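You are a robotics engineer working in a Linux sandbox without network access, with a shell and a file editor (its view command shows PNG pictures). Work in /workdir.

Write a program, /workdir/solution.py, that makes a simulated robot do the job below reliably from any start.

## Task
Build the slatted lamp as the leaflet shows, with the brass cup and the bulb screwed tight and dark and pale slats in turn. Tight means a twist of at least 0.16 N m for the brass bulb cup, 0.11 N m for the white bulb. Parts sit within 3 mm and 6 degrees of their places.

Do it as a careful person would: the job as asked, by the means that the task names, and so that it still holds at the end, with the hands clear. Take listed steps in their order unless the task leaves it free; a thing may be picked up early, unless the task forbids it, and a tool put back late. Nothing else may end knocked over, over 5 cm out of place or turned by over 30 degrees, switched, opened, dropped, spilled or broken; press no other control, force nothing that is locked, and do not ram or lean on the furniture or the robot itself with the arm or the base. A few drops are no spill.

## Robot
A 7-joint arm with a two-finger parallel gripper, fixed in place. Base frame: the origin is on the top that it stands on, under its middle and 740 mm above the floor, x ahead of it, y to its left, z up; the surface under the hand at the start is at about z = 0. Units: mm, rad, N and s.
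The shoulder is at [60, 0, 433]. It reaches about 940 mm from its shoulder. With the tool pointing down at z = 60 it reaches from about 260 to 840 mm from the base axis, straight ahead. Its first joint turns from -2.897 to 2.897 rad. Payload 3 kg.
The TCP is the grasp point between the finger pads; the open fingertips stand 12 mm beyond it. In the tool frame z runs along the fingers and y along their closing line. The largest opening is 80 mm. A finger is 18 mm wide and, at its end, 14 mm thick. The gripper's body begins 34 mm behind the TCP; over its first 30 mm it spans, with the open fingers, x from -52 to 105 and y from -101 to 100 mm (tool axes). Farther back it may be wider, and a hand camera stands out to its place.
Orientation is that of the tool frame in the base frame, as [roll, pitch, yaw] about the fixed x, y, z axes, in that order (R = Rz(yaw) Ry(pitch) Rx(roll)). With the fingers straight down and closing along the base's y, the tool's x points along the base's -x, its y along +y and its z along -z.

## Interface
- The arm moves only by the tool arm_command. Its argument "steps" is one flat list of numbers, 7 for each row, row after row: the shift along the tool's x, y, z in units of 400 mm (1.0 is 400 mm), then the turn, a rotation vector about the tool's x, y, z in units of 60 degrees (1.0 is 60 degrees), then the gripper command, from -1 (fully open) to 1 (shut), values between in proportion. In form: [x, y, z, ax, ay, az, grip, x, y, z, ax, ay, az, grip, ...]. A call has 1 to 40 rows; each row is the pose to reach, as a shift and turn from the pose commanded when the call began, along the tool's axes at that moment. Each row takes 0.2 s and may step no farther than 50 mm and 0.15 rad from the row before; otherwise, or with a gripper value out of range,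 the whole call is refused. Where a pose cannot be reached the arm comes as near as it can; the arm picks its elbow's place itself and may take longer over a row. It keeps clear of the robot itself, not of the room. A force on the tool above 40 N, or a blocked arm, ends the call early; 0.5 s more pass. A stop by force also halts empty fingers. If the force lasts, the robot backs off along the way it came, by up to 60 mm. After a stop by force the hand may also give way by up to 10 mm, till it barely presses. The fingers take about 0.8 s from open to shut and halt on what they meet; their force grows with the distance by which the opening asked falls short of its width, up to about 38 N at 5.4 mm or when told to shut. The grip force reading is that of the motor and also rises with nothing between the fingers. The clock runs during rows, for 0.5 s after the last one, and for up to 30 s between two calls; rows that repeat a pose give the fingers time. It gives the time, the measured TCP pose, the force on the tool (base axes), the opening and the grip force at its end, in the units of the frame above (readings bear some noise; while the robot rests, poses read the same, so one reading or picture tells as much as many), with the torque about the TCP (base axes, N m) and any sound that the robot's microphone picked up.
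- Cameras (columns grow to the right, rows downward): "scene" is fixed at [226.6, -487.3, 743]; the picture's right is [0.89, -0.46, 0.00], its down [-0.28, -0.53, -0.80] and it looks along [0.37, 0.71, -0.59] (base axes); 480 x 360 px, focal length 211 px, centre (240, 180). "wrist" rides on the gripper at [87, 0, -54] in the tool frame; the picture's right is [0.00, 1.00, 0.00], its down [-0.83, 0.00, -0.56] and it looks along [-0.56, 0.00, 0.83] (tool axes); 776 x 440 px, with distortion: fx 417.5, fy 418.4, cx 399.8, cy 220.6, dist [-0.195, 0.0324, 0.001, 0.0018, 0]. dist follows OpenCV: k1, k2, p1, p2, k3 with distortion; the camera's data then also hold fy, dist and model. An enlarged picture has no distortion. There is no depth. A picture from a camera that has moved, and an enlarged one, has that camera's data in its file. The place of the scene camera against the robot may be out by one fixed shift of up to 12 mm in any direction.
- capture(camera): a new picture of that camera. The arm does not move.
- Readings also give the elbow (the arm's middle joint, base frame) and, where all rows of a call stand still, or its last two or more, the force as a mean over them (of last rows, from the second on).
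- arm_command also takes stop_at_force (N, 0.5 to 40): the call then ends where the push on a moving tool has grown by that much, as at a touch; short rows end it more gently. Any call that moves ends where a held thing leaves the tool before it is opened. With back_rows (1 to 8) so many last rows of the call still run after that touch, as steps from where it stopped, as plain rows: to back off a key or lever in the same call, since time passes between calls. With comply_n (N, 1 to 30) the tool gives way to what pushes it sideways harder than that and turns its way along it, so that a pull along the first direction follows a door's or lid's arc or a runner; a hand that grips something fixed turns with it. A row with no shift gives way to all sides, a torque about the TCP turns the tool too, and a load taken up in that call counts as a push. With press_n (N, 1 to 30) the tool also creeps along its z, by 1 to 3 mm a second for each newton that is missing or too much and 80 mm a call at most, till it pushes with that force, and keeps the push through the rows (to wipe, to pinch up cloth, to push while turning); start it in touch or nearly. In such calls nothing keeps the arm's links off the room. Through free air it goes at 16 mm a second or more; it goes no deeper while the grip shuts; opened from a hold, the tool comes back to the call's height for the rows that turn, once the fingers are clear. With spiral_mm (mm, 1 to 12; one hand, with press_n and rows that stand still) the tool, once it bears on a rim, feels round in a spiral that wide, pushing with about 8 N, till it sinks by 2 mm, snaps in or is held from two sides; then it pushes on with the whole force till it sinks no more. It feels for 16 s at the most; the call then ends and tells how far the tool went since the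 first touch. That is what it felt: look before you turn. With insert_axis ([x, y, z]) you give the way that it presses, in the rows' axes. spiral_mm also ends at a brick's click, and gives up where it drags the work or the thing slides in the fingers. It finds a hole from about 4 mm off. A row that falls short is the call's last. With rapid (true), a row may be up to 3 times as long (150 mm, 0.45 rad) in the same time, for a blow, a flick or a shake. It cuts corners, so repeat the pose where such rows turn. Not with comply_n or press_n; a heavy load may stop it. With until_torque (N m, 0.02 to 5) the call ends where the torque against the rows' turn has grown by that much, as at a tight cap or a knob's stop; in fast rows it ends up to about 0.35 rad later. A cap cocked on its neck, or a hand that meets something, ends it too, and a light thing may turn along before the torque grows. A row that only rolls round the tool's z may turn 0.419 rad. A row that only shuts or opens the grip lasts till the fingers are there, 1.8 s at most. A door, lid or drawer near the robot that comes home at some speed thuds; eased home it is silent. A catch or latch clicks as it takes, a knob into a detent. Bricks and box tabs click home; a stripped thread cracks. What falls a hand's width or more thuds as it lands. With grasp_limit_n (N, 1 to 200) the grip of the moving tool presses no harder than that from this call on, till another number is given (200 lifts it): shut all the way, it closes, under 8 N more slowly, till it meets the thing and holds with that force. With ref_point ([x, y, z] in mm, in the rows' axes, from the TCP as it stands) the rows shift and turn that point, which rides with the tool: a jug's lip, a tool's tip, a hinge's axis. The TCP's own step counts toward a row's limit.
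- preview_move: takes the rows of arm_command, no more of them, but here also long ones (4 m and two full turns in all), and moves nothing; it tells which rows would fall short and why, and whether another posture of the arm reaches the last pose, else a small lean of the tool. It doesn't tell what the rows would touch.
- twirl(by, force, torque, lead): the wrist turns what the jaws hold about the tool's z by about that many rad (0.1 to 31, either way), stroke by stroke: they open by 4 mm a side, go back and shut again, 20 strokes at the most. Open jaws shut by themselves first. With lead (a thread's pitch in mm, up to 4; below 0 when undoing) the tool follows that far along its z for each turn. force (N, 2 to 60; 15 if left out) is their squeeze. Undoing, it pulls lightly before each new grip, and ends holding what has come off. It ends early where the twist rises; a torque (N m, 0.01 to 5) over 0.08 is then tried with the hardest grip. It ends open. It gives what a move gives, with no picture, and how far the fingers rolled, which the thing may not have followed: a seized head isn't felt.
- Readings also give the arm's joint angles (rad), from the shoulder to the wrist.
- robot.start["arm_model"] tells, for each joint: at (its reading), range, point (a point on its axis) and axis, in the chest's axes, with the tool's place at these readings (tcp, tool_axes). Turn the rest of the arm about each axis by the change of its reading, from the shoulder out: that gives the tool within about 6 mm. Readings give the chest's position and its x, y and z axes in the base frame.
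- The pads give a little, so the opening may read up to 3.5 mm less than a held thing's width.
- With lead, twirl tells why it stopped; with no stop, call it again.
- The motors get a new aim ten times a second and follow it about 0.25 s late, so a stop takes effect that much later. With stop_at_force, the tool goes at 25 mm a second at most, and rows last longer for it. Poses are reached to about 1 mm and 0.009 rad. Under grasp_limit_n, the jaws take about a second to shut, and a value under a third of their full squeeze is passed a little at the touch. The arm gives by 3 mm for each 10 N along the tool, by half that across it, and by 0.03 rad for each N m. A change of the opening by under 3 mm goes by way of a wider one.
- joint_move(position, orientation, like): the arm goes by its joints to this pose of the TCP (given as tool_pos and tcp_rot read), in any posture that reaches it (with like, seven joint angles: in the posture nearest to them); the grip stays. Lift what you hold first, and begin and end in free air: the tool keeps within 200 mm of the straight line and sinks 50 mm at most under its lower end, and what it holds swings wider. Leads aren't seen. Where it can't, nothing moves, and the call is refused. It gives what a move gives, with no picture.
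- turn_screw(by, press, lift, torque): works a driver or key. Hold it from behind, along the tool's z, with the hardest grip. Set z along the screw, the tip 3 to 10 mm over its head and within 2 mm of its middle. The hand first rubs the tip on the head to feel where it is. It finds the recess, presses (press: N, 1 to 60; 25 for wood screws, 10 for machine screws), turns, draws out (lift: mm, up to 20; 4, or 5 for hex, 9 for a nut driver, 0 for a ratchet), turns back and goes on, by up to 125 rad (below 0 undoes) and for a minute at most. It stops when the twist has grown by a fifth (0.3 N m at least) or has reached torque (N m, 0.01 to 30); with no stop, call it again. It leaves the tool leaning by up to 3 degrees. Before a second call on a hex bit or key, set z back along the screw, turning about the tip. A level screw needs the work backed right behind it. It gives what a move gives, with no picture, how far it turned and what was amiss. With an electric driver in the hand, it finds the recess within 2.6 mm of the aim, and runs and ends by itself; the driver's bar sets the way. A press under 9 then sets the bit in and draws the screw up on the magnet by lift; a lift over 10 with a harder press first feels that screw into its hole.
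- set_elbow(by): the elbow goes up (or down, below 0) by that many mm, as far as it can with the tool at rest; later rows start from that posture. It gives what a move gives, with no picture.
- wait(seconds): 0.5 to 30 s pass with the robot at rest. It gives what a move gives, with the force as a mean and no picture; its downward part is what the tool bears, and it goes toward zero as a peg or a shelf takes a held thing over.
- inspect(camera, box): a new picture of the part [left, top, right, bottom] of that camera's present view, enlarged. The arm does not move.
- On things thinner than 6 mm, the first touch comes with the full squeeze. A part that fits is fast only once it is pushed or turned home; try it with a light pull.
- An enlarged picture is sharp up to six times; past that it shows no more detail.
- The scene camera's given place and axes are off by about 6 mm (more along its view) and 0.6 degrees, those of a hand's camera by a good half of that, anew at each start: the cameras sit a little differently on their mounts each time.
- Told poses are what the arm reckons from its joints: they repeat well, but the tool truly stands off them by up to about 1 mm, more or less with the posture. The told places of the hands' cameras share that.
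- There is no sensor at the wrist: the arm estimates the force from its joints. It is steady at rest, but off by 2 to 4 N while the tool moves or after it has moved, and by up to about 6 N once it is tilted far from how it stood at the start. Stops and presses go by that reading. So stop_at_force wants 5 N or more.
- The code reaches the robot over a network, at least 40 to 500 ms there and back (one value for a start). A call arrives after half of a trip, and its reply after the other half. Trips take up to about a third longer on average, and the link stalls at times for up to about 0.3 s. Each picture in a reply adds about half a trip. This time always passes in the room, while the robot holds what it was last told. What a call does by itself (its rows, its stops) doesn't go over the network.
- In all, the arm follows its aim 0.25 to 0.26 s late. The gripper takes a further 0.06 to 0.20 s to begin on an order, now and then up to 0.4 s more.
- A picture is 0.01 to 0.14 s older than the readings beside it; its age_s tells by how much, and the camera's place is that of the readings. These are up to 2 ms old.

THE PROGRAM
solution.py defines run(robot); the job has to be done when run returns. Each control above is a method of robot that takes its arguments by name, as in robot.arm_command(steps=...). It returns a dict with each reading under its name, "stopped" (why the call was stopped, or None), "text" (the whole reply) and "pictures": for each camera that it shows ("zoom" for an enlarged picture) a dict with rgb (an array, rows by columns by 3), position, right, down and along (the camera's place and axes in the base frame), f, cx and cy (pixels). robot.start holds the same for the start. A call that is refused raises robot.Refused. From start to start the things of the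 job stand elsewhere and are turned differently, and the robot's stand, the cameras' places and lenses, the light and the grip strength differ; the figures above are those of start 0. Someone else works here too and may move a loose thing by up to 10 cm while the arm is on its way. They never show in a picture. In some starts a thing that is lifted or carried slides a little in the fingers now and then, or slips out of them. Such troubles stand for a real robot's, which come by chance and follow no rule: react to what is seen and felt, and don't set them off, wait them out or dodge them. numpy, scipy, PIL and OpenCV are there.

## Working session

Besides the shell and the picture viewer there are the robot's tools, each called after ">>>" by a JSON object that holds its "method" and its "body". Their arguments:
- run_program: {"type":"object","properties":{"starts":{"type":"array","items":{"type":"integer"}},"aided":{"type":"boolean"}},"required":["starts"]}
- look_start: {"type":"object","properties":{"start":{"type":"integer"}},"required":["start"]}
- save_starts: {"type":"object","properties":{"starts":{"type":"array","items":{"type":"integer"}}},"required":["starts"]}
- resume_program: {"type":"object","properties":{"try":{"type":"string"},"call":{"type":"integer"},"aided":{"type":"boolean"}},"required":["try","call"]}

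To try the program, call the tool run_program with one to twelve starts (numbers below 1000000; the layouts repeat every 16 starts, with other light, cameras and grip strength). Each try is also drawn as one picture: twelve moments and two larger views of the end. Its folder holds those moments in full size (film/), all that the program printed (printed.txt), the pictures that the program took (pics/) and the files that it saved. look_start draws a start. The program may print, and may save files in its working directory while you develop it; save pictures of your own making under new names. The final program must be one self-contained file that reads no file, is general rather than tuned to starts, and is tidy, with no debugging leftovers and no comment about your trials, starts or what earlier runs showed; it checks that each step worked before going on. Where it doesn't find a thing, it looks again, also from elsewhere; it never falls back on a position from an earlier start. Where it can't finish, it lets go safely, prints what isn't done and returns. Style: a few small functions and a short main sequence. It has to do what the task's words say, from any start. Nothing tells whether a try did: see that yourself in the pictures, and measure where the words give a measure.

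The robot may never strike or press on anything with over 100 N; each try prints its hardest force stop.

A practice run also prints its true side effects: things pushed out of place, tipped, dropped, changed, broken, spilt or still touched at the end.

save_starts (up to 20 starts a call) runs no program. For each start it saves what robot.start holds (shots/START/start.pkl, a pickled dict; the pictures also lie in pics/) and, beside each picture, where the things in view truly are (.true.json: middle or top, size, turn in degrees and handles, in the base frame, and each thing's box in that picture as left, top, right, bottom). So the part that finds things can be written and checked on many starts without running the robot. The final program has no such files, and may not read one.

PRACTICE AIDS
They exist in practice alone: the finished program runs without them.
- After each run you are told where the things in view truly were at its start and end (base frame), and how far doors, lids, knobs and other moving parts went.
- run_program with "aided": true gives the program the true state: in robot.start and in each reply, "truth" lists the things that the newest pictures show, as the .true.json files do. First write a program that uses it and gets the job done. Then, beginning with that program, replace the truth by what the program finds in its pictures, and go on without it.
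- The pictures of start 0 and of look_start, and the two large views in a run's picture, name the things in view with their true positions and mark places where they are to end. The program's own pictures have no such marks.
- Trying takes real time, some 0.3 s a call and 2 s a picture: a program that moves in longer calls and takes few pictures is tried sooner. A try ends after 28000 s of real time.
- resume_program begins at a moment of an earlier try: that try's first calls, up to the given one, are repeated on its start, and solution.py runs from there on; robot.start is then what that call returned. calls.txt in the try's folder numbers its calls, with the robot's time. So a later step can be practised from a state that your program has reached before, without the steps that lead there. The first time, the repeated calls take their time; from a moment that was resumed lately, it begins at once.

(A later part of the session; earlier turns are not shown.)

View /workdir/dev/a.png

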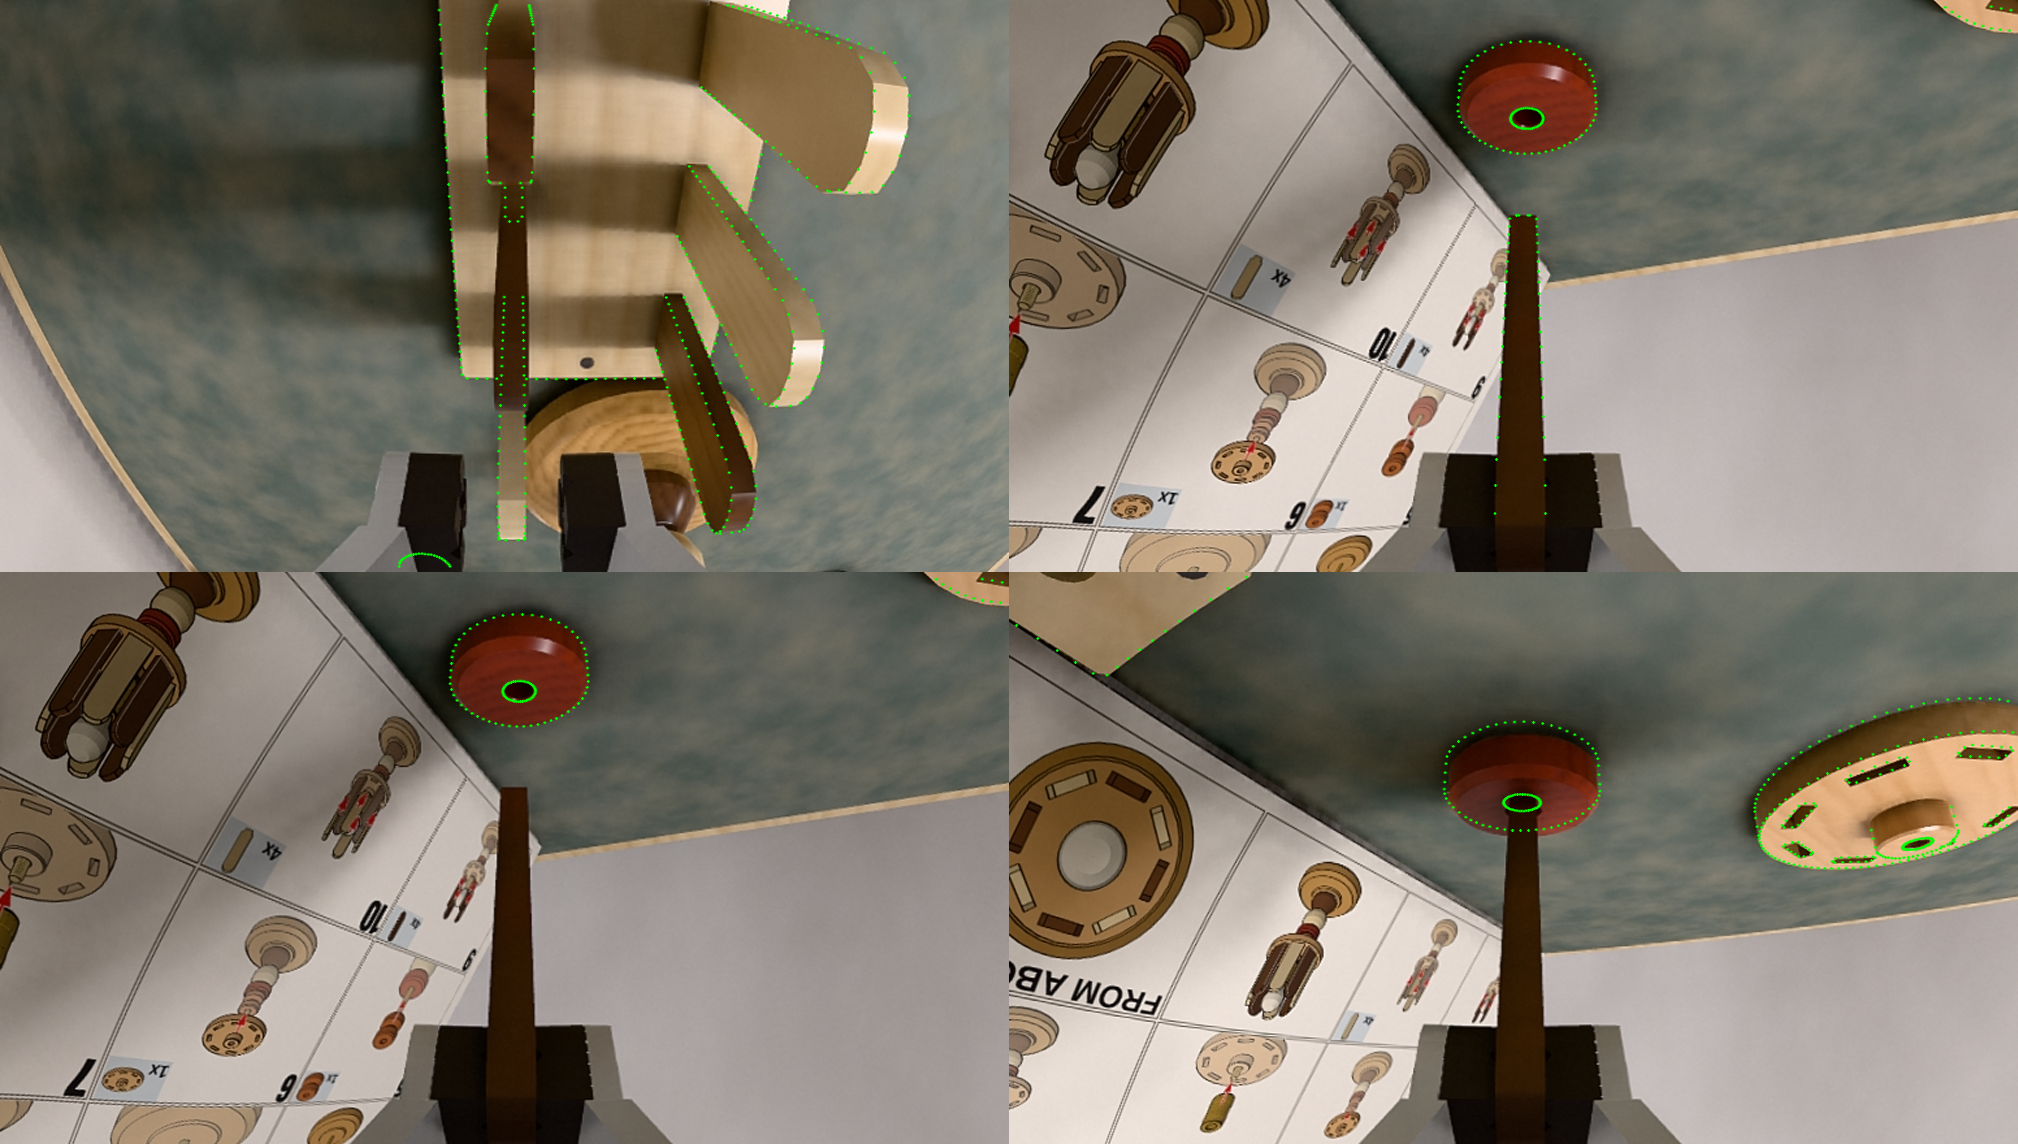

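```bash
cd /workdir; cat dev/build.sh; wc -l src/*.py; ls runs | tail -8
```

```text
cd /workdir; F="src/a_model.py src/b_vision.py src/c_arm.py src/d_bench.py src/e_job.py"
if [ "$1" = final ]; then cat $F | sed -E 's/^( *).*# DEV:(.*)$/\1\2/; /# DEV$/d' > solution.py; else cat $F dev/dbg.py "$@" > solution.py; fi
python3 -m py_compile solution.py && wc -l solution.py; rm -rf __pycache__
  282 src/a_model.py
  336 src/b_vision.py
  174 src/c_arm.py
  302 src/d_bench.py
  461 src/e_job.py
 1555 total
045_start268
045_start269
045_start270
045_start271
046_start271
047_start245
048_start208
049_start264
```

```bash
cd /workdir; cat src/a_model.py; cat src/b_vision.py
```

```text
"""Builds the slatted lamp: beads and hub on the rod, cup and bulb screwed tight, slats in turn.

Lengths are in mm, angles in rad, poses are 4 x 4 matrices in the base frame.
"""
from copy import copy
from itertools import permutations

import cv2
import numpy as np
from numpy.linalg import inv, norm
from scipy.linalg import block_diag
from scipy.ndimage import gaussian_filter, gaussian_filter1d, maximum_filter
from scipy.spatial import ConvexHull
from scipy.spatial.transform import Rotation

# ---------------------------------------------------------------- geometry

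UP = np.array([0., 0, 1])
DOWN = np.diag([-1., 1, -1, 1])


def shift(x=0, y=0, z=0):
    """Translations; the arguments may be arrays."""
    offset = np.stack(np.broadcast_arrays(x, y, z), -1)
    pose = np.tile(np.eye(4), offset.shape[:-1] + (1, 1))
    pose[..., :3, 3] = offset
    return pose


def turn(x=0, y=0, z=0):
    """Rotations by a rotation vector; the arguments may be arrays."""
    vector = np.stack(np.broadcast_arrays(x, y, z), -1).astype(float)
    pose = np.tile(np.eye(4), vector.shape[:-1] + (1, 1))
    pose[..., :3, :3] = Rotation.from_rotvec(vector.reshape(-1, 3)).as_matrix().reshape(vector.shape + (3,))
    return pose


def rotvec(pose):
    return Rotation.from_matrix(pose[..., :3, :3]).as_rotvec()


def apply(pose, points):
    return points @ np.swapaxes(pose[..., :3, :3], -1, -2) + pose[..., None, :3, 3]


def tilt(tool):
    """The angle between the fingers and straight down."""
    return np.arccos(np.clip(-tool[..., 2, 2], -1, 1))


def levelled(pose):
    """The pose turned about its y till its z is as near to straight up as it gets."""
    return pose @ turn(y=np.arctan2(pose[..., 2, 0], pose[..., 2, 2]))


def grid(*axes):
    return [values.ravel() for values in np.meshgrid(*axes)]


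# ---------------------------------------------------------------- the parts and the bench

# Things as stacks of convex pieces. A level of a piece is (height, radius) or (height, half length, half width).
PROFILES = {
    'foot': [[(0, 66), (5, 70), (20, 70), (28, 62)], [(28, 35.5), (30.5, 35.5), (34, 33)],
             [(34, 4.8), (185.5, 4.8), (187.6, 3.8)]],
    'cone': [[(0, 26), (1.7, 28), (9.5, 28), (26.3, 16.5), (27, 15)]],
    'ball': [[(0, 12), (6, 20), (15, 24.5), (25, 24.5), (34, 20), (40, 12)]],
    'disc': [[(0, 21.7), (3, 25), (13, 25), (16, 21.7)]],
    'spool': [[(0, 18), (2, 20), (10, 20), (16, 13)], [(16, 13), (22, 20), (30, 20), (32, 18)]],
    'hub': [[(0, 60), (12, 60)], [(12, 16), (23, 16), (24, 15)]],
    'cup': [[(0, 11.7), (3.2, 15), (47, 15)]],
    'bulb': [[(0, 3.1), (4.9, 6.6), (23.5, 7.2)], [(24.2, 10.7), (36.7, 13.1)],
             [(36.7, 13.1), (45.9, 20), (56.9, 22.6), (67.9, 20.1), (77.3, 11.7), (80, .1)]],
    'slat': [[(0, 8.7, 2), (2, 10, 3), (12, 10, 3)], [(12, 15, 4), (104, 15, 4), (112, 11, 4), (115, 4, 4)]],
    'rack': [[(0, 125, 60), (17, 125, 60)]],
    'block': [[(0, 25, 25), (27, 25, 25)]],
    'leaflet': [[(0, 220, 1), (300, 220, 1)]],
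    'finger': [[(-40, 12, 15), (13, 11, 8)]],
    'plate': [[(60, 172.5, 170), (100, 172.5, 170)]],
    'trunk': [[(100, 100, 75), (480, 70, 65)]],
}
BORES = {'cone': 5.9, 'ball': 5.9, 'disc': 5.9, 'spool': 5.9, 'hub': 5.9, 'cup': 7.2}
TENON = 12   # how deep a slat goes into its slot
HUB_SLOTS = turn(z=np.arange(8) * np.pi / 4) @ shift(48) @ turn(z=np.pi / 2)
RACK_SLOTS = shift(np.tile([-90, -30, 30, 90], 2), np.repeat([-35, 35], 4), 5)
MAT = np.array([(-865, -495), (405, 325)])   # two corners of the bench's mat, in the rack's frame
ORDER = ['oak foot', 'walnut cone', 'maple ball', 'red disc', 'cherry spool', 'birch hub', 'brass cup', 'white bulb',
         *['walnut slat'] * 4, *['maple slat'] * 4]
# The height of each part's lower end in the finished lamp.
SEATS = {'foot': 0, 'cone': 34, 'ball': 61, 'disc': 101, 'spool': 117, 'hub': 149, 'cup': 173, 'bulb': 197, 'slat': 149}
# Where each part can be held: its width there, and the heights over its lower end, the best first.
HOLDS = {'foot': (10, 158), 'cone': (56, 12), 'ball': (49, 20, 29), 'disc': (50, 12, 18), 'spool': (40, 18, 34),
         'hub': (32, 24), 'cup': (30, 34, 44, 53), 'bulb': (44, 59), 'slat': (8, 102)}
THREADS = {'cup': (5, 1.5, .16), 'bulb': (8, 2.8, .11)}   # length, pitch, and the least twist that is tight (N m)


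def section(z, x, y=None):
    """The corners of a level, anticlockwise."""
    if y is not None:
        return np.array([(x, y, z), (-x, y, z), (-x, -y, z), (x, -y, z)], float)
    angle = np.arange(48) * np.pi / 24
    return np.column_stack([x * np.cos(angle), x * np.sin(angle), np.full(48, z)])


def edges(sections):
    """The outer edges of a stack of sections in short bits: rows of middle, direction and the two faces' normals."""
    around, along = np.roll(sections, -1, 1) - sections, sections[1:] - sections[:-1]
    faces = np.cross(around[:-1] + around[1:], along)
    faces /= norm(faces, axis=2, keepdims=True)
    rows = np.vstack([np.stack([sections[1:-1], around[1:-1], faces[:-1], faces[1:]], 2),
                      np.stack([sections[:-1], along, faces, np.roll(faces, 1, 1)], 2)]).reshape(-1, 4, 3)
    bits = []
    for start, vector, *normals in rows[np.sum(np.cross(rows[:, 2], rows[:, 3]) * rows[:, 1], 1) < -1e-6]:
        count = int(norm(vector) / 5) + 1
        bits += [(start + vector * (i + .5) / count, vector / count, *normals) for i in range(count)]
    return np.array(bits)


def contours(bits, eyes):
    """Which bits of edge are outlines, and which are creases, for eyes given in the same frame."""
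    middles, _, first, second = bits.transpose(1, 0, 2)
    one, other = (eyes @ normal.T > np.sum(normal * middles, 1) for normal in (first, second))
    return one ^ other, one & other & (np.sum(first * second, 1) < .5)


class Part:
    """A thing on the bench: its shape, and its pose as last seen."""

    def __init__(self, name, pose=None):
        self.name, self.pose, self.seat = name, pose, None   # seat: its pose on the foot, once it is mounted
        self.mounted = self.done = self.lost = False
        self.colour, self.kind = name.split()
        kind = self.kind
        self.pieces = [np.vstack([section(*level) for level in piece]) for piece in PROFILES[kind]]
        self.planes = [np.unique(ConvexHull(piece).equations.round(4), axis=0) for piece in self.pieces]
        self.points = np.vstack(self.pieces)
        self.height = self.points[:, 2].max()
        self.round = len(PROFILES[kind][0][0]) == 2
        self.middle = UP * {'foot': 20, 'hub': 8, 'bulb': 52}.get(kind, self.height / 2)
        self.width, *self.holds = HOLDS.get(kind, (0,))
        levels = list(dict.fromkeys(sum(PROFILES[kind], [])))
        bore = (BORES.get(kind, .01),) * (len(levels[0]) - 1)
        levels = [(0, *bore), *levels, (self.height, *bore)]
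        if kind in BORES:
            levels = [(3, *bore), *levels, (self.height - 3, *bore)]
        self.edges = edges(np.array([section(*level) for level in levels]))
        if kind in ('hub', 'rack'):
            slots = HUB_SLOTS if kind == 'hub' else RACK_SLOTS
            rim = np.array([section(TENON, 12, 5), section(TENON, 10.3, 3.3), section(TENON - 3, 10.3, 3.3)])
            self.edges = np.vstack([self.edges, *(edges(apply(slot, rim)) for slot in slots)])
        self.skin = self.edges[np.linspace(0, len(self.edges) - 1, 150).astype(int), 0]

    @property
    def centre(self):
        return apply(self.pose, self.middle)[0]

    def hides(self, points, eye, margin):
        """Whether the part, grown by the margin, stands between each point and the eye."""
        local, hidden = apply(inv(self.pose), np.vstack([points, eye])), np.zeros(len(points), bool)
        for planes in self.planes:
            outside = local @ planes[:, :3].T + planes[:, 3] - margin
            near, far = outside[:-1], outside[-1]
            cut = near / (near - far + 1e-9)
            enters = np.where(near > 0, np.where(far > 0, 2, cut), 0).max(1)
            hidden |= enters < np.where(far > 0, cut, 1).min(1)
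        return hidden

    def solids(self):
        boxes = [(piece.min(0), piece.max(0)) for piece in self.pieces]
        if not self.round:
            return [(self.pose, low, high, 0) for low, high in boxes]
        return [(self.pose, low * UP, high * UP, high[0]) for low, high in boxes]


STAND = [Part('black plate', shift(-32.5, 40)), Part('white trunk', shift(40))]   # as it blocks the camera's sight
# A solid is (frame, low corner, high corner, radius by which it is widened in the frame's x and y).
ROBOT_SOLIDS = [
    (shift(), (-205, -130, 60), (140, 210, 100), 0),      # the stand's plate
    (shift(-175, 172), (0, 0, 0), (0, 0, 1500), 35),      # its post
    (shift(), (0, 0, 100), (60, 0, 230), 80),             # the arm's foot
    (shift(60), (0, 0, 100), (0, 0, 480), 70),            # its first link
]


def distance(points, solids):
    """From each point to the nearest solid; zero inside."""
    nearest = np.full(points.shape[:-1], 1e3)
    for frame, low, high, radius in solids:
        local = (points - frame[:3, 3]) @ frame[:3, :3]
        out = np.maximum(np.maximum(low - local, local - high), 0)
        side = np.maximum(np.hypot(out[..., 0], out[..., 1]) - radius, 0)
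        nearest = np.minimum(nearest, np.hypot(side, out[..., 2]))
    return nearest


# ---------------------------------------------------------------- the arm and the hand

def spheres(low, high, radius):
    """Rows of (x, y, z, radius) that fill a box."""
    axes = [np.linspace(a + radius, b - radius, int(np.ceil((b - a - 2 * radius) / (1.3 * radius))) + 1)
            for a, b in zip(low, high)]
    return np.stack(np.meshgrid(*axes, [radius]), -1).reshape(-1, 4)


HAND = np.vstack([
    spheres((-23, -103, -116), (23, 103, -35), 12),       # body
    spheres((-54, -22, -87), (-31, 22, -47), 8),          # connector
    spheres((74, -17, -89), (113, 17, -51), 12),          # camera
    spheres((25, -8, -108), (85, 8, -78), 8),             # its stalk
    spheres((-46, -94, -162), (46, 106, -105), 26),       # flange
    spheres((-52, -52, -295), (52, 52, -140), 50),        # last link
])
WRIST = section(-207, 110)[::6]   # where the forearm may end when it is nearly in line with the hand


def fingers(opening):
    finger = np.vstack([spheres((-10, 0, -11), (10, 14, 12), 5), spheres((-10, 8, -24), (10, 21, -9), 6.5),
                        spheres((-11, 13, -38), (11, 26, -19), 6.5)])
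    finger[:, 1] += opening / 2
    return np.vstack([finger, finger * [1, -1, 1, 1]])


def to_polar(tool):
    """A tool pose as azimuth, reach, height, lean (two angles) and roll, all as seen from the shoulder."""
    x, y, z = tool[:3, 3] - [60, 0, 0]
    azimuth = np.arctan2(y, x)
    frame = turn(z=-azimuth) @ tool @ DOWN
    lean = np.cross(UP, frame[:3, 2]) / np.sinc(tilt(tool) / np.pi)
    roll = rotvec(turn(*-lean) @ frame)[2]
    return np.array([azimuth, np.hypot(x, y), z, lean[0], lean[1], (roll + 2.35) % (2 * np.pi) - 2.35])


def from_polar(azimuth, reach, z, side=0, inward=0, roll=0):
    return shift(60) @ turn(z=azimuth) @ shift(reach, 0, z) @ turn(side, inward) @ turn(z=roll) @ DOWN


def route(waypoints, step=42):
    """Poses at most one row apart that swing round the shoulder through the waypoints."""
    polar = [to_polar(pose) for pose in waypoints]
    poses = []
    for a, b in zip(polar, polar[1:]):
        fine = from_polar(*np.linspace(a, b, 21).T)
        moves = inv(fine[:-1]) @ fine[1:]
        rows = 20 * max(norm(moves[:, :3, 3], axis=1).max() / step, norm(rotvec(moves), axis=1).max() / (step / 330))
        poses += list(from_polar(*np.linspace(a, b, int(rows) + 2)[1:].T))
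    return np.array(poses)


class Chain:
    """The arm's kinematics, from the model that the robot gives."""

    def __init__(self, start):
        model, chest = start['arm_model'], np.array(start['chest position'])
        self.rest, self.axes = np.array(model['at']), np.array(model['axis'])
        self.low, self.high = np.array(model['range']).T
        self.points = model['point'] + chest
        self.tool = shift(*model['tcp'] + chest)
        self.tool[:3, :3] = np.transpose(model['tool_axes'])

    def forward(self, angles):
        frame, points, axes = np.tile(np.eye(4), (len(angles), 1, 1)), [], []
        for point, axis, change in zip(self.points, self.axes, (angles - self.rest).T):
            points.append(frame[:, :3, :3] @ point + frame[:, :3, 3])
            axes.append(frame[:, :3, :3] @ axis)
            frame = frame @ shift(*point) @ turn(*np.outer(axis, change)) @ shift(*-point)
        return frame @ self.tool, np.stack(points, 1), np.stack(axes, 1)

    def solve(self, tools):
        """Joint angles with the elbow up, the joints' places and axes, and whether each pose is reached."""
        angles = np.array([(p[0], .3, 0, 2.1, 0, .7, -p[5]) for p in map(to_polar, tools)])
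        # The elbow joint may pass its limit a little: there the robot swings its elbow aside instead.
        low, high = self.low + [.1, .1, .1, .42, .1, .06, .1], self.high + [-.1, -.1, -.1, .075, -.1, -.1, -.1]
        for step in range(40):
            angles = np.clip(angles, low, high)
            now, points, axes = self.forward(angles)
            error = np.hstack([(tools - now)[:, :3, 3] / 300, rotvec(tools @ inv(now))])[..., None]
            jacobian = np.dstack([np.cross(axes, now[:, None, :3, 3] - points) / 300, axes]).transpose(0, 2, 1)
            inverse = jacobian.transpose(0, 2, 1) @ inv(jacobian @ jacobian.transpose(0, 2, 1) + 1e-3 * np.eye(6))
            upright = (angles * [0, 0, -.2, 0, 0, 0, 0])[..., None] * (step < 30)
            change = (inverse @ (error - jacobian @ upright) + upright)[..., 0]
            angles = angles + change / np.maximum(1, np.abs(change).max(1, keepdims=True) / .4)
        return angles, points, axes, norm(error[..., 0], axis=1) < .003


# ---------------------------------------------------------------- seeing

# Colours against the mat's, as log(red / green), log(green / blue) and log(green): their means and spreads.
COLOURS = {
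    'mat': ((0, 0, 0), (.06, .06, .45)),
    'oak': ((.34, .43, .25), (.06, .12, .35)),
    'walnut': ((.5, .55, -.7), (.14, .3, .45)),
    'maple': ((.19, .18, .4), (.06, .1, .4)),
    'red': ((1, .6, -.7), (.3, .35, .5)),
    'cherry': ((.6, .62, -.25), (.1, .25, .35)),
    'birch': ((.3, .25, .42), (.06, .1, .35)),
    'brass': ((.28, 1.35, -.3), (.1, .45, .45)),
    'wooden': ((.27, .35, 0), (.14, .25, .6)),
    'white': ((.09, -.04, .65), (.05, .05, .4)),
}
STEP = .5   # pixels between the readings across an edge


class View:
    """A picture of the wrist camera, as maps of colour and of edges."""

    def __init__(self, picture, hand, correction):
        self.robot, self.told = hand + STAND, shift(*picture['position'])
        self.told[:3, :3] = Rotation.from_matrix(np.transpose([picture[k] for k in ('right', 'down', 'along')])).as_matrix()
        self.camera, self.lens = self.told @ correction, np.array(picture['dist'][:4])
< truncated lines 310-367 >
...ions / 2)
        length = norm(end - start, axis=1) + 1e-6
        return (start + end) / 2, (end - start)[:, ::-1] * [1, -1] / length[:, None], length

    def visible(self, part, others):
        """The bits of part's contours in sight (middle, direction, normals), and which of them are outlines."""
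        outline, crease = contours(part.edges, apply(inv(part.pose), self.eye[None])[0])
        bits = part.edges[outline | crease] @ part.pose[:3, :3].T
        bits[:, 0] += part.pose[:3, 3]
        seen = self.sees(bits[:, 0], others) & ~part.hides(bits[:, 0], self.eye, -.5)
        return bits[seen], outline[outline | crease][seen]

    def discount(self, things, rim):
        """Fades the broad edges that these things account for, and those along the rim (rows of points)."""
        known = np.zeros(self.broad.shape[:2], np.uint8)
        rim = np.stack([rim[:-1], rim[1:]], 2).reshape(-1, 2, 3)
        lines = [rim[self.sees(rim[:, 0], things) & self.sees(rim[:, 1])]]
        for thing in things:
            bits = self.visible(thing, [other for other in things if other is not thing])[0]
            lines.append(bits[:, :1] + bits[:, 1:2] * [[-.5], [.5]])
        cv2.polylines(known, np.rint(self.pixels(np.concatenate(lines))).astype(np.int32), False, 1, 5)
        self.broad[known > 0] *= .2

    def trace(self, part, others, reach):
        """Follows the visible contours of part and looks for edges up to reach pixels to either side.

        For each bit of contour: how far it moves across itself as the part shifts, turns about its centre
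        or looks fatter; its length; and how strong an edge lies at each step across it.
        """
        bits, outline = self.visible(part, others)
        if not len(bits):
            return np.zeros((0, 7)), np.zeros(0), np.zeros((0, 2 * int(reach / STEP) + 1))
        middles = bits[:, 0]
        pixels, normals, lengths = self.across(middles, bits[:, 1])
        self.last = middles  # DEV
        moved = self.pixels(middles[:, None] + .1 * np.eye(3)) - self.pixels(middles)[:, None]
        shifts = np.einsum('nij,nj->ni', moved, normals) / .1
        fatter = outline * np.sign(np.sum(shifts * (bits[:, 2] + bits[:, 3]), 1))
        steps = np.arange(-int(reach / STEP) - 1, int(reach / STEP) + 2) * STEP
        line = (pixels[:, None] + steps[:, None] * normals[:, None]).astype(np.float32)
        found = cv2.remap(self.edges, line, None, cv2.INTER_CUBIC)
        strength = np.einsum('nsk,nk->ns', found, doubled(normals))
        strength = np.maximum(strength - np.abs(np.einsum('nsk,nk->ns', found, doubled(normals)[:, ::-1] * [1, -1])), 0)
        middle = strength[:, 1:-1]
        peaks = np.where((middle > strength[:, :-2]) & (middle >= strength[:, 2:]), middle / (middle + .025), 0)
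        return np.column_stack([shifts, np.cross(middles - part.centre, shifts), fatter]), lengths, peaks


def doubled(normals):
    x, y = normals.T
    return np.column_stack([x * x - y * y, 2 * x * y])


def fit(parts, views, others, spread, frame=None):
    """Moves the parts as one onto the edges in the views.

    spread gives the likely shifts and turns in the frame, which is the first part's own if left out.
    Returns the share of the contours that lies on an edge, and the covariance of the shift.
    """
    if not views:
        return 0, None
    frame = parts[0].pose @ shift(*parts[0].middle) if frame is None else frame
    pivot, spread = frame[:3, 3], np.array([*spread, .5])
    basis = (block_diag(frame[:3, :3], frame[:3, :3], 1) * spread)[:, spread > 0]
    poses, state, dice = [part.pose for part in parts], np.zeros(basis.shape[1]), np.random.default_rng(0)
    for reach, scatter in ((40, (1, .4, .15)), (8, ())):
        traces = []
        for view in views:
            for part in parts:
                moves, lengths, peaks = view.trace(part, [other for other in others if other is not part], reach)
                moves[:, 3:6] += np.cross(part.centre - pivot, moves[:, :3])
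                traces.append((moves @ basis, lengths / 30, peaks))
        moves, weights, peaks = (np.concatenate(column) for column in zip(*traces))
        if weights.sum() < 1:
            return 0, None
        steps, traced = (np.arange(peaks.shape[1]) - peaks.shape[1] // 2) * STEP, np.append(state[:-1], 0)
        for size in scatter:
            skip, blur = len(moves) // 600 + 1, np.clip(size * np.sqrt(np.mean(moves ** 2)) / 3, 1, 3) / STEP
            ridges = np.pad(gaussian_filter1d(peaks[::skip], blur, mode='constant') * blur * 2.5, ((0, 0), (1, 1)))
            trials = state + np.vstack([state * 0, dice.normal(0, size, (1500, len(state)))])
            index = np.clip(np.rint(((trials - traced) @ moves[::skip].T + reach) / STEP) + 1, 0, ridges.shape[1] - 1)
            gains = np.minimum(ridges, 1)[np.arange(len(ridges)), index.astype(int)] @ weights[::skip] * skip
            state = trials[np.argmax(4 * gains - np.sum(trials ** 2, 1) / 2)]
        for blur in (2, 1.5, 1.2, 1, 1, .8, .8, .8):
            pull = peaks ** 2 * np.exp(-((steps - (moves @ (state - traced))[:, None]) / blur) ** 2 / 2)
            trust = 6 * weights * pull.sum(1) / (pull.sum(1) + .15)
            aim = pull @ steps / (pull.sum(1) + 1e-9) + moves @ traced
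            normal = moves.T * trust @ moves + np.eye(len(state))
            state = np.linalg.solve(normal, moves.T @ (trust * aim))
        change = basis @ state
        for part, pose in zip(parts, poses):
            part.pose = shift(*pivot + change[:3]) @ turn(*change[3:6]) @ shift(*-pivot) @ pose
    close = np.abs(steps - (moves @ (state - traced))[:, None]) < 1.3
    fit.last = moves, weights, peaks, state  # DEV
    return weights @ np.minimum(2 * (peaks * close).max(1), 1) / weights.sum(), (basis @ inv(normal) @ basis.T)[:3, :3]


def height_match(part, view, others):
    """The share of part's contours that lies on an edge, counting mainly those that tell its height."""
    moves, lengths, peaks = view.trace(part, others, 1.5)
    weights = lengths * (np.abs(moves[:, 2]) + .03)
    return weights @ np.minimum(2 * peaks.max(1), 1) / (weights.sum() + 1e-6)


def calibrate(parts, views, others, correction):
    """Refines how the camera sits off its told place, such that all views agree on where the parts stand."""
    offset = np.append(correction[:3, 3], rotvec(correction))
    for spread in (5, 4, 3):
        sightings = []
        for view in views:
            view.camera = view.told @ shift(*offset[:3]) @ turn(*offset[3:])
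            for index, part in enumerate(parts):
                pose, centre, axes = part.pose, part.centre, view.camera[:3, :3]
                match, doubt = fit([part], [view], others, [spread, spread, spread, 0, 0, .01])
                if match > .7:
                    effect = np.zeros((3, 6 + 2 * len(parts)))
                    effect[:, :6] = np.hstack([-axes, np.cross(centre - view.eye, axes.T).T])
                    effect[:2, 6 + 2 * index:8 + 2 * index] = np.eye(2)
                    weight = inv(np.linalg.cholesky(doubt + .3 ** 2 * np.eye(3)))
                    sightings.append(weight @ np.column_stack([effect, part.centre - centre]))
                part.pose = pose
        sightings, trust = np.reshape(sightings, (-1, 3, 7 + 2 * len(parts))), np.ones(len(sightings))
        prior = np.diag(1 / np.array([3, 3, 3, .006, .006, .006, *[20] * 2 * len(parts)]))
        prior = np.column_stack([prior, -prior[:, :6] @ offset])
        for _ in range(8):
            rows = np.vstack([*(sightings * trust[:, None, None]), prior])
            change = np.linalg.lstsq(rows[:, :-1], rows[:, -1])[0]
            trust = 1 / np.sqrt(1 + np.sum((sightings @ [*change, -1]) ** 2, 1) / 2)
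        offset += change[:6]
        for part, step in zip(parts, change[6:].reshape(-1, 2)):
            part.pose = shift(*step) @ part.pose
    calibrate.last = offset, len(sightings), np.median(norm(sightings @ [*change, -1], axis=1))  # DEV
    for view in views:
        view.camera = view.told @ shift(*offset[:3]) @ turn(*offset[3:])
    return shift(*offset[:3]) @ turn(*offset[3:])


# ---------------------------------------------------------------- searching

def evidence(part, poses, views):
    """How well the views bear out each pose: by edges along its contours with its colour just inside."""
    lengths = norm(part.edges[:, 1], axis=1)
    bits = part.edges[np.random.default_rng(0).choice(len(lengths), 500 if part.round else 90, p=lengths / lengths.sum())]
    total, count = np.zeros(len(poses)), np.zeros(len(poses))
    centres = apply(poses, part.middle[None])[:, 0]
    for view in views:
        shown = np.flatnonzero(view.shows(view.pixels(apply(poses, bits[:8, 0]))).any(1) & ~view.hidden(centres))
        which, bit = np.nonzero(np.logical_or(*contours(bits, apply(inv(poses[shown]), view.eye[None])[:, 0])))
        which = shown[which]
        middles, directions = (bits[bit, :2] @ poses[which, :3, :3].transpose(0, 2, 1)).transpose(1, 0, 2)
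        middles = middles + poses[which, :3, 3]
        pixels, normals, _ = view.across(middles, directions)
        edge = np.maximum(np.sum(view.read(view.broad, pixels) * doubled(normals), 1), 0)
        colour = view.read(view.shade(part.colour), view.pixels(.8 * middles + .2 * centres[which]))
        inside, size = view.shows(pixels), np.bincount(which, minlength=len(poses)) + 1e-6
        total += np.bincount(which, inside * (edge + .05) * (colour + .1), len(poses)) / size
        count += np.bincount(which, inside, len(poses)) / size
    return total / (count + 1)


def blobs(part, views, height):
    """The places at that height where the views show a patch of the part's colour and size, best first."""
    x, y = np.meshgrid(*[np.arange(-950, 950, 5.)] * 2)
    places, size = np.dstack([x, y, np.full(x.shape, height)]), np.abs(part.points[:, 1]).max() / 5
    own, mat, count = np.zeros((3, *x.shape))
    for view in views:
        pixels = view.pixels(places)
        shown = view.shows(pixels)
        own += shown * view.read(view.shade(part.colour), pixels)
        mat += shown * view.read(view.shade('mat'), pixels)
        count += shown
    own, mat = own / (count + .3), gaussian_filter(mat / (count + .3), size + 12)
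    contrast = (gaussian_filter(own, size / 2) - gaussian_filter(own, size * 1.5)) * mat
    peaks = (contrast == maximum_filter(contrast, int(size) + 3)) & (contrast > .005)
    return places[peaks][np.argsort(-contrast[peaks])]


def long_edges(part, views):
    """The ends of straight edges in space that border on the part's colour in all views, best first."""
    rays, ends = [], []
    for view in views:
        tones = (np.clip(60 * view.colour[..., 2] - 100, 0, 255), 255 * view.shade(part.colour))
        found = [cv2.createLineSegmentDetector().detect(tone.astype(np.uint8))[0] for tone in tones]
        lines = np.vstack([lines.reshape(-1, 2, 2) for lines in found if lines is not None])
        rays.append(view.rays(lines[norm(lines[:, 0] - lines[:, 1], axis=1) > 22].astype(float)))
    for (one, near), (other, far) in permutations(zip(views, rays), 2):
        planes = np.cross(far[:, 0], far[:, 1])
        depths = planes @ (other.eye - one.eye) / (near @ planes.T + 1e-9)
        ends.append((one.eye + depths.transpose(0, 2, 1)[..., None] * near[:, None]).reshape(-1, 2, 3))
    ends = np.concatenate(ends)
    lengths = norm(ends[:, 0] - ends[:, 1], axis=1)
    ends = ends[(lengths > 30) & (lengths < 125) & ((ends[..., 2] > -4) & (ends[..., 2] < 280)).all(1)]
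    points = np.linspace(ends[:, 0], ends[:, 1], 12, axis=1).reshape(-1, 3)
    directions = np.repeat(ends[:, 1] - ends[:, 0], 12, 0) / 20
    scores = 0
    for view in views:
        pixels, normals, _ = view.across(points, directions)
        edge = np.maximum(np.sum(view.read(view.broad, pixels) * doubled(normals), 1), 0)
        colour = np.maximum(*(view.read(view.shade(part.colour), pixels + side * normals) for side in (-3, 3)))
        scores = scores + (view.shows(pixels) * edge * colour).reshape(-1, 12).mean(1)
    return ends[np.argsort(-scores)]


def guesses(part, views, possible):
    """Poses in which a part may have come to lie, going by its colour or by its long edges in the views."""
    if part.round:
        yaw, pitch = grid(np.arange(15) * np.pi / 7.5, np.arange(9) * np.pi / 8)
        spots = np.vstack([blobs(part, views, height)[:6] for height in (12, 25, 38, 52)])
        poses = shift(*spots.T)[:, None] @ turn(z=yaw) @ turn(y=pitch) @ shift(*-part.middle)
        return poses.reshape(-1, 4, 4)
    ends, frames = long_edges(part, views), []
    ends = ends[possible(ends.mean(1))]
    while len(ends) and len(frames) < 35:
        middle, (x, y, z) = ends[0].mean(0), ends[0, 1] - ends[0, 0]
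        frames.append(shift(*middle) @ turn(z=np.arctan2(y, x)) @ turn(y=np.arctan2(np.hypot(x, y), z)))
        ends = ends[norm(apply(inv(frames[-1]), ends)[..., :2], axis=2).max(1) > 3]
    flip, roll, side, slide = grid([0, np.pi], np.arange(12) * np.pi / 6, [-4, 4], range(18, 100, 10))
    return (np.reshape(frames, (-1, 1, 4, 4)) @ turn(x=flip) @ turn(z=roll) @ shift(15, side, -slide)).reshape(-1, 4, 4)


def leaders(part, poses, views, count):
    """So many of the poses that the views bear out best, no two of them alike."""
    scores = [evidence(part, some, views) for some in np.array_split(poses, len(poses) // 600 + 1)]
    poses, best = poses[np.argsort(-np.concatenate(scores))], []
    while len(poses) and len(best) < count:
        best.append(poses[0])
        poses = poses[norm(apply(poses - poses[0], np.outer([0, 2], part.middle)), axis=2).max(1) > 8]
    return np.array(best)


def search(part, riders, seeds, views, others, spread, allowed, tries):
    """The allowed pose near one of the seeds that fits the views best, as (score, pose). The riders sit on part."""
    dice, middle, found = np.random.default_rng(0), shift(*part.middle), [(0, None)]
    for size, count in ((1, 5 * tries), (.5, 3 * tries), (0, tries)):
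        seeds = seeds[allowed(part, seeds)]
        if not len(seeds):
            return found[0]
        seeds = leaders(part, seeds, views, count)
        if size:
            moves = (dice.normal(0, size, (40, 6)) * spread).T
            near = seeds[:, None] @ middle @ shift(*moves[:3]) @ turn(*moves[3:]) @ inv(middle)
            seeds = np.concatenate([seeds, *near])
    group = [copy(one) for one in (part, *riders)]
    for seed in seeds:
        group[0].pose = seed
        for rider in group[1:]:
            rider.pose = seed @ rider.seat
        fit(group, views, others + group, spread)
        match, pose = fit(group, views, others + group, np.multiply(spread, .5))[0], group[0].pose
        if allowed(part, pose[None])[0]:
            found.append((match ** 3 * evidence(part, pose[None], views)[0], pose))
    return max(found, key=lambda entry: entry[0])
```

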